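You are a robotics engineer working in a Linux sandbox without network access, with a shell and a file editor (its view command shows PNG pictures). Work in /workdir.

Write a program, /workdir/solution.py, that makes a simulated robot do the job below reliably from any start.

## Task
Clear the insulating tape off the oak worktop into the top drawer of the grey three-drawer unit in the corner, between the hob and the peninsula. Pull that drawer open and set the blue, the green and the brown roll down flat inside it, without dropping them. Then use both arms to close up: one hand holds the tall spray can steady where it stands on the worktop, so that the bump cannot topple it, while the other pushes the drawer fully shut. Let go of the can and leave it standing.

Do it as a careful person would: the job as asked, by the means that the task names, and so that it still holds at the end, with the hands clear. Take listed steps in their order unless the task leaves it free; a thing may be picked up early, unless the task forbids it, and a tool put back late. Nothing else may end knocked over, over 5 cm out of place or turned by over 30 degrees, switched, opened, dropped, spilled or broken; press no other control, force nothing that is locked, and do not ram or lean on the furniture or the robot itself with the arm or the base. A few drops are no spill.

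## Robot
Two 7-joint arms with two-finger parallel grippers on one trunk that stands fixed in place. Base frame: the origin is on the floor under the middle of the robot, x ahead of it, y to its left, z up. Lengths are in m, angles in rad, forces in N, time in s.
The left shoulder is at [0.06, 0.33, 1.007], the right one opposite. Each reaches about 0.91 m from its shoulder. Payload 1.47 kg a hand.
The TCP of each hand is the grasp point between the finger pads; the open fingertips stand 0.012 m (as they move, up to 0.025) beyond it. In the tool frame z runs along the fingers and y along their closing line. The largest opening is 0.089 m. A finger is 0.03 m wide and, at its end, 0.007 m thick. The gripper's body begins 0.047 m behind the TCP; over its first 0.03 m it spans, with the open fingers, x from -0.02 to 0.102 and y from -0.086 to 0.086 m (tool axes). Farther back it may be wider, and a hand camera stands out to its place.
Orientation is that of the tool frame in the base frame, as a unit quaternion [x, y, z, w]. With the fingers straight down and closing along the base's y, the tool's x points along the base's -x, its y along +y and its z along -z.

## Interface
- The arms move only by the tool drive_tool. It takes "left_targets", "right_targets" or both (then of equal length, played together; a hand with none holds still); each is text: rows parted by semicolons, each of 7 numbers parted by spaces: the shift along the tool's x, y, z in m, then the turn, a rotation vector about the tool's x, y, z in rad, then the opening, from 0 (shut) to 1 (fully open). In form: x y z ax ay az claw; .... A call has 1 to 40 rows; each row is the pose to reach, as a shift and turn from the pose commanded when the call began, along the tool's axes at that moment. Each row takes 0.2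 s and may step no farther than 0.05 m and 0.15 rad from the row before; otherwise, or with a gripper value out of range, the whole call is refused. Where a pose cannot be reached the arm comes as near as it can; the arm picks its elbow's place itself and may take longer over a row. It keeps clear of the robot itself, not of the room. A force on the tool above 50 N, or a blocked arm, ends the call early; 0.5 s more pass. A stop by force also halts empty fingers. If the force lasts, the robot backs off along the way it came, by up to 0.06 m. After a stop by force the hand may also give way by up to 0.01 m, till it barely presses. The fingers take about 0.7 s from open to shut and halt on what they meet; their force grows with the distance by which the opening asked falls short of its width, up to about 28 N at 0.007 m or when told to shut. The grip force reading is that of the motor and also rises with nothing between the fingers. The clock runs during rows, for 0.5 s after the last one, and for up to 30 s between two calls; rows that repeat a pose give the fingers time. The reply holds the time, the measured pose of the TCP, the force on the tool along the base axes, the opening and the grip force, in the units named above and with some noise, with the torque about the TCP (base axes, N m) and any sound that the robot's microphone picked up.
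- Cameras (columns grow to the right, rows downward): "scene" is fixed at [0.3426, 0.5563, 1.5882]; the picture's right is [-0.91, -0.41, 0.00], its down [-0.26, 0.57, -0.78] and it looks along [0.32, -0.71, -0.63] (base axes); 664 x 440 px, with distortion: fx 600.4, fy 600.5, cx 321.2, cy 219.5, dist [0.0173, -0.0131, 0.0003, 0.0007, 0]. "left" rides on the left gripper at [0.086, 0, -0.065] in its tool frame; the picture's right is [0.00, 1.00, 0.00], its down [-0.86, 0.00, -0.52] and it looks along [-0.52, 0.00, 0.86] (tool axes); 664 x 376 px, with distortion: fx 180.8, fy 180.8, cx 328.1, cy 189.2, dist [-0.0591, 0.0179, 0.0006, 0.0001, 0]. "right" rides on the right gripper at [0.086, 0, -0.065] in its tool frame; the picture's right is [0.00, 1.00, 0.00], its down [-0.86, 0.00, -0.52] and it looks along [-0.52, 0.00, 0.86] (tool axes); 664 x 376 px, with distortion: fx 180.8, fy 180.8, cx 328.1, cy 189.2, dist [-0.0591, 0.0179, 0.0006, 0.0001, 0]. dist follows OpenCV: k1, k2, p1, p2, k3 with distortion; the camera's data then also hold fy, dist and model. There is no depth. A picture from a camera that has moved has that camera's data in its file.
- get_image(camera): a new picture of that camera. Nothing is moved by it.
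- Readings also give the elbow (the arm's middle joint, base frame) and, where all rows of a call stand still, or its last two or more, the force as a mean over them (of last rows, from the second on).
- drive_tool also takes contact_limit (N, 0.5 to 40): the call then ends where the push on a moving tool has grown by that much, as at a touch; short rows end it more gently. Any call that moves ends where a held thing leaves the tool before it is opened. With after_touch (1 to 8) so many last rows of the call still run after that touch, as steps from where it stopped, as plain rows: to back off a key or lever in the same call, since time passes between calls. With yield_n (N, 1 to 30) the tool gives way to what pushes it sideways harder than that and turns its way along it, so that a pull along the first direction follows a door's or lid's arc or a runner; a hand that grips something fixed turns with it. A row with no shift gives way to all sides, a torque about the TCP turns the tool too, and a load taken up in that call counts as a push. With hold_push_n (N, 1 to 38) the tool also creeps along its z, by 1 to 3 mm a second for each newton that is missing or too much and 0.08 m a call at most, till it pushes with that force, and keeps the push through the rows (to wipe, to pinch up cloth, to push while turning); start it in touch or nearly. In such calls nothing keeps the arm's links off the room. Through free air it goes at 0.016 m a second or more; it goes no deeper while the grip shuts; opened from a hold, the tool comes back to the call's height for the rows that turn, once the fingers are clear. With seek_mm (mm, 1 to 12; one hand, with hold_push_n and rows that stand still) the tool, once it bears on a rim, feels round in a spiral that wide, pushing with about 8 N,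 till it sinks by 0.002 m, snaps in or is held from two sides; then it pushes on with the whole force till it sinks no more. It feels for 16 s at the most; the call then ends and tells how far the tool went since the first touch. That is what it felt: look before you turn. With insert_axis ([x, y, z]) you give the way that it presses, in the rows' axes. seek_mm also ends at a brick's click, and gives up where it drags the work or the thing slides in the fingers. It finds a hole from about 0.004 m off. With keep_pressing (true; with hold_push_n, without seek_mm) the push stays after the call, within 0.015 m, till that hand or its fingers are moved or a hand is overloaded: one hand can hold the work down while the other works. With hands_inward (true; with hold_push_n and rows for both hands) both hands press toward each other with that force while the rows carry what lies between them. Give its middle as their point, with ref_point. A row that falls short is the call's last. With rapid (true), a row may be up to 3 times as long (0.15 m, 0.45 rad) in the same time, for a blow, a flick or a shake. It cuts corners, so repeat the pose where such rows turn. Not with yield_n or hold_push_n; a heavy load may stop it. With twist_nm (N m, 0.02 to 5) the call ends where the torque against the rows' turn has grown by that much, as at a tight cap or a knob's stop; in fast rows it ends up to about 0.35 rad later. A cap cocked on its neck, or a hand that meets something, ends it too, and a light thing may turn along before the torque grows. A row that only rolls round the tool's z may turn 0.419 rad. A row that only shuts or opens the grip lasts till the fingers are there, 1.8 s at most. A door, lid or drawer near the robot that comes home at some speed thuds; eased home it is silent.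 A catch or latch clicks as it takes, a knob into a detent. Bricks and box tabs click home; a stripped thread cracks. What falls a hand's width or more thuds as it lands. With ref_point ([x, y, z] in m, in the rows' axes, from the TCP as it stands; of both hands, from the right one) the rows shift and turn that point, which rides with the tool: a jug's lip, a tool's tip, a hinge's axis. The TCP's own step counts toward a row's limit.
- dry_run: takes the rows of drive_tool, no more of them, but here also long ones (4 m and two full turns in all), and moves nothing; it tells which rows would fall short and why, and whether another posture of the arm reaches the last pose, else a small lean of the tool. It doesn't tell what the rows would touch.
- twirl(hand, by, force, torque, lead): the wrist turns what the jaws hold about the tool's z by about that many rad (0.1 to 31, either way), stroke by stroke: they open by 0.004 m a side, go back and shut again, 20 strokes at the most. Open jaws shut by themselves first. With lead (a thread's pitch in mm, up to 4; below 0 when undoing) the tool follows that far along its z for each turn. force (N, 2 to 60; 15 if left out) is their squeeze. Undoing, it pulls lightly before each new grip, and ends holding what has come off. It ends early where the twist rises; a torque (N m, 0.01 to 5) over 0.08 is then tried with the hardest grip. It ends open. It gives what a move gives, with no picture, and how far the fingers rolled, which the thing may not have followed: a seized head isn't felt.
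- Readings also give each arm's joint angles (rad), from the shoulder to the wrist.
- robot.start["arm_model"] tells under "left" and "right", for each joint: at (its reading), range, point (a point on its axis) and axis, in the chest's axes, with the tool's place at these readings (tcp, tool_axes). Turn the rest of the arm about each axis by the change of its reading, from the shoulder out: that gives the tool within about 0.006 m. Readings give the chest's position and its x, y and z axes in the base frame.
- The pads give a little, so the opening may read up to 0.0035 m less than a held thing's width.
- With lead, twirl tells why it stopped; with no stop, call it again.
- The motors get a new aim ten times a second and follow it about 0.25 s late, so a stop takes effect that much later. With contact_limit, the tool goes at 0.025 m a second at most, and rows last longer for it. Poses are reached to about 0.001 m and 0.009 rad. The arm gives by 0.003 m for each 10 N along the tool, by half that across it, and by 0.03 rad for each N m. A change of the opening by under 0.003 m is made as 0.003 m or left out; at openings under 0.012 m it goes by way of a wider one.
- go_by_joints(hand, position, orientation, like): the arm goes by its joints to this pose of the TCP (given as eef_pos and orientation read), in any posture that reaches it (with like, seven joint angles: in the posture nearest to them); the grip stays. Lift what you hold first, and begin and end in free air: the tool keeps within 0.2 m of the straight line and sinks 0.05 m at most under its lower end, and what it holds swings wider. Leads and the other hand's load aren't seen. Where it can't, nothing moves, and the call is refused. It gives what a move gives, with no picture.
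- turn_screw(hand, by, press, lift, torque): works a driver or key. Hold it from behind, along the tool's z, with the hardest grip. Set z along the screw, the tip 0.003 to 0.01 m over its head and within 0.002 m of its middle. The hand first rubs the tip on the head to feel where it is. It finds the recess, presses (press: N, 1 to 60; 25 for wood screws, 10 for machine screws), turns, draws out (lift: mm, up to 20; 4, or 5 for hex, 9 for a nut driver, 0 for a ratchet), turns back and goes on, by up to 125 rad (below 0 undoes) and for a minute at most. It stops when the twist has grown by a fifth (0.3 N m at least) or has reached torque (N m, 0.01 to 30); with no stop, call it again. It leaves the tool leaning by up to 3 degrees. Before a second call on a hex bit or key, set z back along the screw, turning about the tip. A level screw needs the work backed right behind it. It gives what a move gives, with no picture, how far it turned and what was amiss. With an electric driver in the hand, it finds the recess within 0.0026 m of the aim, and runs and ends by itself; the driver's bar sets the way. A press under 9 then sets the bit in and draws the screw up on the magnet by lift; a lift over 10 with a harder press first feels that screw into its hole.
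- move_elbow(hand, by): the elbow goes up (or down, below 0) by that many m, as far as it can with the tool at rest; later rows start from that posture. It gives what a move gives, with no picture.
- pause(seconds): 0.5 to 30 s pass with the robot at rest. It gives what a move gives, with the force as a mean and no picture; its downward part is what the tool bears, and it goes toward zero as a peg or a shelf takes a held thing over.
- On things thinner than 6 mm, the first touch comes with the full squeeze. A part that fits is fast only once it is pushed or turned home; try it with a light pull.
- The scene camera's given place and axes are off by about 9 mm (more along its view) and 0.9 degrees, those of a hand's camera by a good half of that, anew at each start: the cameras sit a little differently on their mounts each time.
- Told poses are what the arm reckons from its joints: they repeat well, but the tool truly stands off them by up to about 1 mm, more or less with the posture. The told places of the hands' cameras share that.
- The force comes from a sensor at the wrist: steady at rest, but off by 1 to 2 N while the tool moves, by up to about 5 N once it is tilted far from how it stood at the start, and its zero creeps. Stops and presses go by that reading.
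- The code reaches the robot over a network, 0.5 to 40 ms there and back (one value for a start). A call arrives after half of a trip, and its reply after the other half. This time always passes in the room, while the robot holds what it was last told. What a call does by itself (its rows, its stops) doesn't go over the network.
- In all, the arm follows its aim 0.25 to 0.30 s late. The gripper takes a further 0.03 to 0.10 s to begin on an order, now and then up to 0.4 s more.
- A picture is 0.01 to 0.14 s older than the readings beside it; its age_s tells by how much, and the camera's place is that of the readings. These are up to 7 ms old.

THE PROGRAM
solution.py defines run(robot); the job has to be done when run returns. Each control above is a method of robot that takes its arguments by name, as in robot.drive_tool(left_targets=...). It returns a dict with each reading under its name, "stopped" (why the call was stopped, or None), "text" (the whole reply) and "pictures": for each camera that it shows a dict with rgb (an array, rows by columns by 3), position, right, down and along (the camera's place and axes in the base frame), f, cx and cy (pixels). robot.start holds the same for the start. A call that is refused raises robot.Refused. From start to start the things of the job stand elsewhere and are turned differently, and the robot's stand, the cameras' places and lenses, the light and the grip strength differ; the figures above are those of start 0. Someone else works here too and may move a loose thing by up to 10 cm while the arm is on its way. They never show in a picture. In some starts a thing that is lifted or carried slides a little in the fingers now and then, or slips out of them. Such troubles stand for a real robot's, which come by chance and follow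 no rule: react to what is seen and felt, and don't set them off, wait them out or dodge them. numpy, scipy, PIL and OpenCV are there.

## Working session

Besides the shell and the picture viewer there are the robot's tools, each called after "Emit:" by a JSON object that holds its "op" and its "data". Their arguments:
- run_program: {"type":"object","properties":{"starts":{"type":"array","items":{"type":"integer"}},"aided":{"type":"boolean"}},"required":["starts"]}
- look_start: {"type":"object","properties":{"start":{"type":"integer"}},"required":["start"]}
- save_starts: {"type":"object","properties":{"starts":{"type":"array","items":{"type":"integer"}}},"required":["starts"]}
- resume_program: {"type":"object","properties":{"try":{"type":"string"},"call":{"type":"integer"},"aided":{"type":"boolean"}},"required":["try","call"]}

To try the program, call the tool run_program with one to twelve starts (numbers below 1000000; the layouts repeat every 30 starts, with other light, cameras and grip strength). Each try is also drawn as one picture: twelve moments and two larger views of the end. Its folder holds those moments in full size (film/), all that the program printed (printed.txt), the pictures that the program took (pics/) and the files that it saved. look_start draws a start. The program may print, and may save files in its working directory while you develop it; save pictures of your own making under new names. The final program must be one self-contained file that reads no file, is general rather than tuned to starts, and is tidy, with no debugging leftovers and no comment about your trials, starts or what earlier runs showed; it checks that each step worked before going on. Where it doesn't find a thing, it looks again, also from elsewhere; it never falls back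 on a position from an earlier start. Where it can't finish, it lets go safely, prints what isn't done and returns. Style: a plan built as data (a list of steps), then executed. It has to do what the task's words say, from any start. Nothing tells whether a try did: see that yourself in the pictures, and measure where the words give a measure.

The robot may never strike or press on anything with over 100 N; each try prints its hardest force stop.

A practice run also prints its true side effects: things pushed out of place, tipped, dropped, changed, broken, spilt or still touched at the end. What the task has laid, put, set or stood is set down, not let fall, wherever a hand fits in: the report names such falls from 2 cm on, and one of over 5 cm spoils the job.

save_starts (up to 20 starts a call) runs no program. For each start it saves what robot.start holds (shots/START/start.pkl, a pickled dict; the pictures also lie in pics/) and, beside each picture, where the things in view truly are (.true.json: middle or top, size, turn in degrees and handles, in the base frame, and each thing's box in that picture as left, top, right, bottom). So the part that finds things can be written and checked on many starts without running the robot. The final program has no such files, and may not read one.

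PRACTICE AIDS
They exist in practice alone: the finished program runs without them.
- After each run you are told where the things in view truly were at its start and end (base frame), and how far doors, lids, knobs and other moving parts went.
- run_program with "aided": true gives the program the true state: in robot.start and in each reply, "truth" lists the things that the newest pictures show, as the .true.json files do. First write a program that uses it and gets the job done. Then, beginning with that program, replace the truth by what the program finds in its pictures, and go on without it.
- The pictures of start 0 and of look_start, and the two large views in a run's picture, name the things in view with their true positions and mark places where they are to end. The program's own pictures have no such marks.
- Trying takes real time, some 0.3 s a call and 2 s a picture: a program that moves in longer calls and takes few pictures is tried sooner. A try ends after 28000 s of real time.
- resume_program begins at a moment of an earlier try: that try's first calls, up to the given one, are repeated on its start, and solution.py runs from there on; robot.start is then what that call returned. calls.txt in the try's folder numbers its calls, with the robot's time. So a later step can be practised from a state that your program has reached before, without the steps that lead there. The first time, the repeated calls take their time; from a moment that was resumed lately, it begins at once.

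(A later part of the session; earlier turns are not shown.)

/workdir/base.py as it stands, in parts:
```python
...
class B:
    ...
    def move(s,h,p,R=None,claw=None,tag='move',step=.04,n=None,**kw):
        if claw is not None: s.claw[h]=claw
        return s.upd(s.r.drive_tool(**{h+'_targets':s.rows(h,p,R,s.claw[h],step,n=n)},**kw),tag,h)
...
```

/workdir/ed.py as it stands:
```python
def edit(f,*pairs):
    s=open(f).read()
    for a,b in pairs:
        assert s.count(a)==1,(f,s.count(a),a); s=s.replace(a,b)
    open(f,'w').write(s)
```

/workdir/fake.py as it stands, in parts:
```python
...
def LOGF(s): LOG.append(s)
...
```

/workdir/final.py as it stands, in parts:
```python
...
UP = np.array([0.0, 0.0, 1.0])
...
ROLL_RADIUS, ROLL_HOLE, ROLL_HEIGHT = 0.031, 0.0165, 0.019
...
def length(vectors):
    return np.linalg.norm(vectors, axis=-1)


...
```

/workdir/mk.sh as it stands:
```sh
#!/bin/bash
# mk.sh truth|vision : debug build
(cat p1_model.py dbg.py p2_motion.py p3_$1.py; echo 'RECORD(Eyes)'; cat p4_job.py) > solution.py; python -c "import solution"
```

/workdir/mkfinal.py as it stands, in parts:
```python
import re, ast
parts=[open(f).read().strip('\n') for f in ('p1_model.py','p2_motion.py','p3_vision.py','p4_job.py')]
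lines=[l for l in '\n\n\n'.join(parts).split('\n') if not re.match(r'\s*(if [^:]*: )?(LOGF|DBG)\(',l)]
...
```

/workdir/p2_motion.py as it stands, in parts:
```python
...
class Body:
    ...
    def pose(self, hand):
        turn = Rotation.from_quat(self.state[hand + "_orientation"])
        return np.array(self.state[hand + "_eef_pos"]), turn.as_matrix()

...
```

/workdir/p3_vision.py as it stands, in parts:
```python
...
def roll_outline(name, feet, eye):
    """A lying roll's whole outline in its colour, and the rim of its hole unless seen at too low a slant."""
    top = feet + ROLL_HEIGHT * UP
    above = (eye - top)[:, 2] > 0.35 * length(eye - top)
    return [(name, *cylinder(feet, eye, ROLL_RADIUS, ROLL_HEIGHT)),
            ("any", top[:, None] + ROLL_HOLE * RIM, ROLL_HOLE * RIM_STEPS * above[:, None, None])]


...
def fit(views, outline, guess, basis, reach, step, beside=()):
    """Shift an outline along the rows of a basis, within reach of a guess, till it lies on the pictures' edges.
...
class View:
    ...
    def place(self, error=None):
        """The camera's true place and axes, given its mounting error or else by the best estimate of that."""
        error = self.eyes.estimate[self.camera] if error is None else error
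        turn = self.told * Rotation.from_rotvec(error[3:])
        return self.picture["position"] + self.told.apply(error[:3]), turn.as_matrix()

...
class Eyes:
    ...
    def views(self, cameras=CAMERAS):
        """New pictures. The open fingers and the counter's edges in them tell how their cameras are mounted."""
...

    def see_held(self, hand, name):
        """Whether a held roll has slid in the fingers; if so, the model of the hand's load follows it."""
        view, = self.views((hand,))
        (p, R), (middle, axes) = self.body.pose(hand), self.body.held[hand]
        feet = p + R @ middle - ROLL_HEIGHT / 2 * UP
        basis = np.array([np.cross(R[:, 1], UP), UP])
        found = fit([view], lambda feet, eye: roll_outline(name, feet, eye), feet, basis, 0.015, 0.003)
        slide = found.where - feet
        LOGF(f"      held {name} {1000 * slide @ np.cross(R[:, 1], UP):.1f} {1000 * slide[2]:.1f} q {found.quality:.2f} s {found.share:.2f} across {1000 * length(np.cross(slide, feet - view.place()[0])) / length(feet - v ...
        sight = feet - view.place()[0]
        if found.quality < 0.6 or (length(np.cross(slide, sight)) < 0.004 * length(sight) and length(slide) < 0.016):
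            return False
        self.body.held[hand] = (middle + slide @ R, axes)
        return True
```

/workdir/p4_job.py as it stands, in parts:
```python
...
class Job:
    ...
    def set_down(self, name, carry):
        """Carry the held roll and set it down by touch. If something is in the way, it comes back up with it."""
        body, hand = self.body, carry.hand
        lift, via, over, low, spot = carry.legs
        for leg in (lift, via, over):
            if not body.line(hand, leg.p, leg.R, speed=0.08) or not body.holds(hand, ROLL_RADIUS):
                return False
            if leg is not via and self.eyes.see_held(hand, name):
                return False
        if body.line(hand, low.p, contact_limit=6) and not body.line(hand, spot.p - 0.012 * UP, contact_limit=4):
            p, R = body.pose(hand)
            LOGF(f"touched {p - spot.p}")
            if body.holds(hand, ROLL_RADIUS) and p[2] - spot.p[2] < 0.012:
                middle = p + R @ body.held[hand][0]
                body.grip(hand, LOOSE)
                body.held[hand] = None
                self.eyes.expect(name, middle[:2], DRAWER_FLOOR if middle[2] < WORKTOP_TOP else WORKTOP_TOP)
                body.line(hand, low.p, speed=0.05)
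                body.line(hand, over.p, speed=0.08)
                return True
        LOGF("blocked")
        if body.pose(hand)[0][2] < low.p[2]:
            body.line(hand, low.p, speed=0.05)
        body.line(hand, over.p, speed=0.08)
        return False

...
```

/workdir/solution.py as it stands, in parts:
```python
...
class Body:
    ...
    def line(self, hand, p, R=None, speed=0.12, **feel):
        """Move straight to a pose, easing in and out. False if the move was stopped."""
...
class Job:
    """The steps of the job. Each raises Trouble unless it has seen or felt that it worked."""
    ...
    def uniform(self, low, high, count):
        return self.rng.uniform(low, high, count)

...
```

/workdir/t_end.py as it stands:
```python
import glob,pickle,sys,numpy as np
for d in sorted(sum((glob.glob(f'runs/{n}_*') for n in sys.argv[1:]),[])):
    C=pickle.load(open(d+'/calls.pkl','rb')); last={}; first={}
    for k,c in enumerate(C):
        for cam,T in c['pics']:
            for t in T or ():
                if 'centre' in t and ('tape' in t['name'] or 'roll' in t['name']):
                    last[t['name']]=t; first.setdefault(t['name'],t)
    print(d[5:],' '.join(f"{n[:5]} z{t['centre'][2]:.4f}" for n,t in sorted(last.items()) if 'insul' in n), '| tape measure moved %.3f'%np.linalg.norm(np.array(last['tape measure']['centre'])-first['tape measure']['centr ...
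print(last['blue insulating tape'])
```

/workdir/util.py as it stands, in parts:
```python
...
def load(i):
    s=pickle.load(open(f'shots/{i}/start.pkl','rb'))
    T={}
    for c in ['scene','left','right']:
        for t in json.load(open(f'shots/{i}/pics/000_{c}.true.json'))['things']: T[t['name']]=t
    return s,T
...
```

```bash
cd /workdir && python - <<'EOF'
from ed import edit
import re
s=open('p3_vision.py').read()
i=s.index('    def see_held')
s=s[:i]+'''    def see_held(self, hand, name):
        """Whether a held roll has slid in the fingers; if so, the model of the hand's load follows it.

        One picture tells only the slide across the line of sight; the rest is left to touch.
        """
        view, = self.views((hand,))
        (p, R), (middle, axes) = self.body.pose(hand), self.body.held[hand]
        feet = p + R @ middle - ROLL_HEIGHT / 2 * UP
        basis = np.array([np.cross(R[:, 1], UP), UP])
        found = fit([view], lambda feet, eye: roll_outline(name, feet, eye), feet, basis, 0.015, 0.003)
        slide, sight = found.where - feet, p + R @ middle - view.place()[0]
        LOGF(f"      held {name} {1000 * slide @ np.cross(R[:, 1], UP):.1f} {1000 * slide[2]:.1f} q {found.quality:.2f} s {found.share:.2f} across {1000 * length(np.cross(slide, sight)) / length(sight):.1f}")
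        slide -= sight * (slide @ sight) / (sight @ sight)
        if found.quality < 0.6 or length(slide) < 0.004:
            return False
        self.body.held[hand] = (middle + slide @ R, axes)
        return True
'''
open('p3_vision.py','w').write(s)
edit('p4_job.py',('spot.p - 0.012 * UP, contact_limit=4','spot.p - 0.03 * UP, contact_limit=4'),('p[2] - spot.p[2] < 0.012','p[2] - spot.p[2] < 0.014'))
EOF
grep -h "held " runs/01[3-8]*/trace.txt runs/02[12]*/trace.txt | grep across | awk '{print $NF}' | sort -n | tail -12 | paste -sd' '; grep -h "touched" runs/01[3-8]*/trace.txt runs/02[12]*/trace.txt | tr -d '[]' | awk '{printf "%.4f\n", $NF}' | sort -n | awk '{a[NR]=$1} END {print NR, a[1], a[2], a[int(NR/2)], a[NR-2], a[NR-1], a[NR]}'; cat inject.py
```

```text
2.1 2.1 2.3 2.3 2.5 2.5 2.6 2.6 2.9 3.6 3.8 4.0
216 -0.0012 -0.0011 -0.0000 0.0006 0.0007 0.0009


_line = Body.line
_left = {"n": [1, 3, 2], "k": 0, "rolls": 0}
def _faulty(self, hand, *a, **k):
    ok = _line(self, hand, *a, **k)
    if self.held[hand] is not None and self.holds(hand, ROLL_RADIUS):
        _left["k"] += 1
        if _left["n"] and _left.get("armed") and _left["k"] == _left["n"][0]:
            _left["n"].pop(0); _left["armed"] = False
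            LOGF("INJECT")
            self.grip(hand, 0.072); self.grip(hand, 0)
    elif self.held[hand] is None:
        _left["k"] = 0
    return ok
Body.line = _faulty
_stow = Job.stow
def _armed(self, name, last_chance):
    _left["armed"] = True
    return _stow(self, name, last_chance)
PLAN = [(w, _armed if s is _stow else s, a) for w, s, a in PLAN]
```

```bash
cd /workdir && python - <<'EOF'
from ed import edit
edit('p3_vision.py',('slide, sight = found.where - feet, p + R @ middle - view.place()[0]','slide, sight = found.where - feet, feet - view.place()[0]'))
EOF
cat > inject2.py <<'EOF'

_pick = Job.pick
_rng2 = np.random.default_rng()
def _offset_pick(self, name, move):
    body, hand = self.body, move.hand
    _grip = body.grip
    def grip(h, width, *a, **k):
        if width == 0:
            p, R = body.aims[h]
            ahead = np.cross(R[:, 1], UP)
            d = _rng2.uniform(-0.011, 0.011) * ahead + _rng2.uniform(0.003, 0.009) * UP
            LOGF(f"INJECT {1000 * d @ ahead:.1f} {1000 * d[2]:.1f}")
            grip.nominal = (p, R)
            body.line(h, p + d, contact_limit=5)
        return _grip(h, width, *a, **k)
    body.grip = grip
    post = self.room.posts[name]
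    try:
        ok = _pick(self, name, move)
    finally:
        del body.grip
    if ok:
        post = _last["post"]
        p, R = grip.nominal
        body.held[hand] = ((np.r_[post.xy, post.bottom + ROLL_HEIGHT / 2] - p) @ R * (1, 0, 1), R.T)
    return ok
_last = {}
_held_pose = Job.held_pose
def _spy(self, name, p, R):
    _last["post"] = self.room.posts[name]
    return _held_pose(self, name, p, R)
Job.held_pose = _spy
Job.pick = _offset_pick
EOF
./mk.sh vision && cat inject2.py >> solution.py && python -c "import solution"
```

```text
(no output)
```

Emit:
{"op": "run_program", "data": {"starts": [102,113,114,115], "aided": true}}

```text
start 102: the program ran to its end; ended at 269 s after 195 calls; force stops 0; side effects: none; picture: runs/023_start102/film.png
truly, at the start (base frame, m): upper corner drawer middle [0.758, 0.39, 0.756], slid to 0.0 (shut 0.0, open 0.42); blue insulating tape middle [0.626, 0.555, 0.919], turned -135.0 degrees; green insulating tape middle [0.72, 0.504, 0.919], turned 59.0 degrees; brown insulating tape middle [0.795, 0.399, 0.919], turned -84.0 degrees; spray can middle [0.635, 0.673, 0.999], turned 155.0 degrees; lid middle [0.635, 0.673, 1.083], turned 155.0 degrees; hob zone four key middle [0.23, 0.76, 0.915], slid to -0.0 (shut 0.0, open 0.002)
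truly, at the end (base frame, m): upper corner drawer middle [0.758, 0.39, 0.756], slid to 0.0 (shut 0.0, open 0.42); spray can middle [0.635, 0.674, 0.999], turned 156.0 degrees; lid middle [0.635, 0.674, 1.083], turned 156.0 degrees; hob zone four key middle [0.23, 0.76, 0.915], slid to -0.0 (shut 0.0, open 0.002); hob zone three key middle [0.194, 0.796, 0.915], slid to -0.0 (shut 0.0, open 0.002)
truly, parts that move: upper corner drawer slides from 0 (shut) to 420 (open) mm: 0 at the start, 0 to 298.3 on the way, 0 at the end; hob zone four key slides from 0 (shut) to 2 (open) mm: -0 at the start, -0 to -0 on the way, -0 at the end; hob zone three key slides from 0 (shut) to 2 (open) mm: -0 at the start, -0 to -0 on the way, -0 at the end; hob zone two key slides from 0 (shut) to 2 (open) mm: -0 at the start, -0 to -0 on the way, -0 at the end; hob zone one key slides from 0 (shut) to 2 (open) mm: -0 at the start, -0 to -0 on the way, -0 at the end; medium corner drawer slides from 0 (shut) to 420 (open) mm: 0 at the start, 0 to 0 on the way, 0 at the end; narrow peninsula cupboard door turns from 0 (shut) to 88 (open) degrees: 0 at the start, 0 to 0 on the way, 0 at the end
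Done.

start 113: the program ran to its end; ended at 279 s after 207 calls; force stops 0; side effects: none; picture: runs/023_start113/film.png
truly, at the start (base frame, m): upper corner drawer middle [0.761, -0.16, 0.756], slid to 0.0 (shut 0.0, open 0.42); blue insulating tape middle [0.8, 0.037, 0.919], turned 180.0 degrees; green insulating tape middle [0.783, -0.054, 0.919], turned 44.0 degrees; brown insulating tape middle [0.775, -0.208, 0.919], turned -88.0 degrees; spray can middle [0.787, 0.138, 0.999], turned -128.0 degrees; lid middle [0.787, 0.138, 1.083], turned -128.0 degrees
truly, at the end (base frame, m): upper corner drawer middle [0.761, -0.16, 0.756], slid to 0.0 (shut 0.0, open 0.42); spray can middle [0.787, 0.138, 0.999], turned -128.0 degrees
truly, parts that move: upper corner drawer slides from 0 (shut) to 420 (open) mm: 0 at the start, 0 to 294.3 on the way, 0 at the end; medium corner drawer slides from 0 (shut) to 420 (open) mm: 0 at the start, 0 to 0 on the way, 0 at the end; hob zone four key slides from 0 (shut) to 2 (open) mm: -0 at the start, -0 to -0 on the way, -0 at the end; hob zone three key slides from 0 (shut) to 2 (open) mm: -0 at the start, -0 to -0 on the way, -0 at the end; hob zone two key slides from 0 (shut) to 2 (open) mm: -0 at the start, -0 to -0 on the way, -0 at the end; narrow peninsula cupboard door turns from 0 (shut) to 88 (open) degrees: 0 at the start, 0 to 0 on the way, 0 at the end
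Done.

start 114: the program ran to its end; ended at 250 s after 187 calls; force stops 0; side effects: none; picture: runs/023_start114/film.png
truly, at the start (base frame, m): upper corner drawer middle [0.793, 0.426, 0.756], slid to 0.0 (shut 0.0, open 0.42); blue insulating tape middle [0.663, 0.593, 0.919], turned -135.0 degrees; green insulating tape middle [0.734, 0.547, 0.919], turned 50.0 degrees; brown insulating tape middle [0.858, 0.423, 0.919], turned -92.0 degrees; spray can middle [0.542, 0.682, 0.999], turned 156.0 degrees; lid middle [0.542, 0.682, 1.083], turned 156.0 degrees; hob zone four key middle [0.265, 0.796, 0.915], slid to -0.0 (shut 0.0, open 0.002); hob zone three key middle [0.23, 0.831, 0.915], slid to -0.0 (shut 0.0, open 0.002)
truly, at the end (base frame, m): upper corner drawer middle [0.793, 0.426, 0.756], slid to 0.0 (shut 0.0, open 0.42); spray can middle [0.541, 0.682, 0.999], turned 155.0 degrees; lid middle [0.541, 0.682, 1.083], turned 155.0 degrees; hob zone four key middle [0.265, 0.796, 0.915], slid to -0.0 (shut 0.0, open 0.002); hob zone three key middle [0.23, 0.831, 0.915], slid to -0.0 (shut 0.0, open 0.002)
truly, parts that move: upper corner drawer slides from 0 (shut) to 420 (open) mm: 0 at the start, 0 to 298.5 on the way, 0 at the end; hob zone four key slides from 0 (shut) to 2 (open) mm: -0 at the start, -0 to -0 on the way, -0 at the end; hob zone three key slides from 0 (shut) to 2 (open) mm: -0 at the start, -0 to -0 on the way, -0 at the end; hob zone two key slides from 0 (shut) to 2 (open) mm: -0 at the start, -0 to -0 on the way, -0 at the end; medium corner drawer slides from 0 (shut) to 420 (open) mm: 0 at the start, 0 to 0 on the way, 0 at the end; narrow peninsula cupboard door turns from 0 (shut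) to 88 (open) degrees: 0 at the start, 0 to 0 on the way, 0 at the end
Done.

start 115: the program ran to its end; ended at 306 s after 223 calls; force stops 0; side effects: none; picture: runs/023_start115/film.png
truly, at the start (base frame, m): upper corner drawer middle [0.761, -0.26, 0.756], slid to 0.0 (shut 0.0, open 0.42); blue insulating tape middle [0.82, -0.058, 0.919], turned 106.0 degrees; green insulating tape middle [0.801, -0.157, 0.919], turned -70.0 degrees; brown insulating tape middle [0.817, -0.316, 0.919], turned -33.0 degrees; spray can middle [0.69, 0.108, 0.999], turned 33.0 degrees; lid middle [0.69, 0.108, 1.083], turned 33.0 degrees
truly, at the end (base frame, m): upper corner drawer middle [0.761, -0.26, 0.756], slid to 0.0 (shut 0.0, open 0.42); spray can middle [0.69, 0.109, 0.999], turned 33.0 degrees
truly, parts that move: upper corner drawer slides from 0 (shut) to 420 (open) mm: 0 at the start, 0 to 294.5 on the way, 0 at the end; hob zone four key slides from 0 (shut) to 2 (open) mm: -0 at the start, -0 to -0 on the way, -0 at the end; hob zone three key slides from 0 (shut) to 2 (open) mm: -0 at the start, -0 to -0 on the way, -0 at the end; medium corner drawer slides from 0 (shut) to 420 (open) mm: 0 at the start, 0 to 0 on the way, 0 at the end; narrow peninsula cupboard door turns from 0 (shut) to 88 (open) degrees: 0 at the start, 0 to 0 on the way, 0 at the end; hob zone two key slides from 0 (shut) to 2 (open) mm: -0 at the start, -0 to -0 on the way, -0 at the end; hob zone one key slides from 0 (shut) to 2 (open) mm: -0 at the start, -0 to -0 on the way, -0 at the end
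Done.
```

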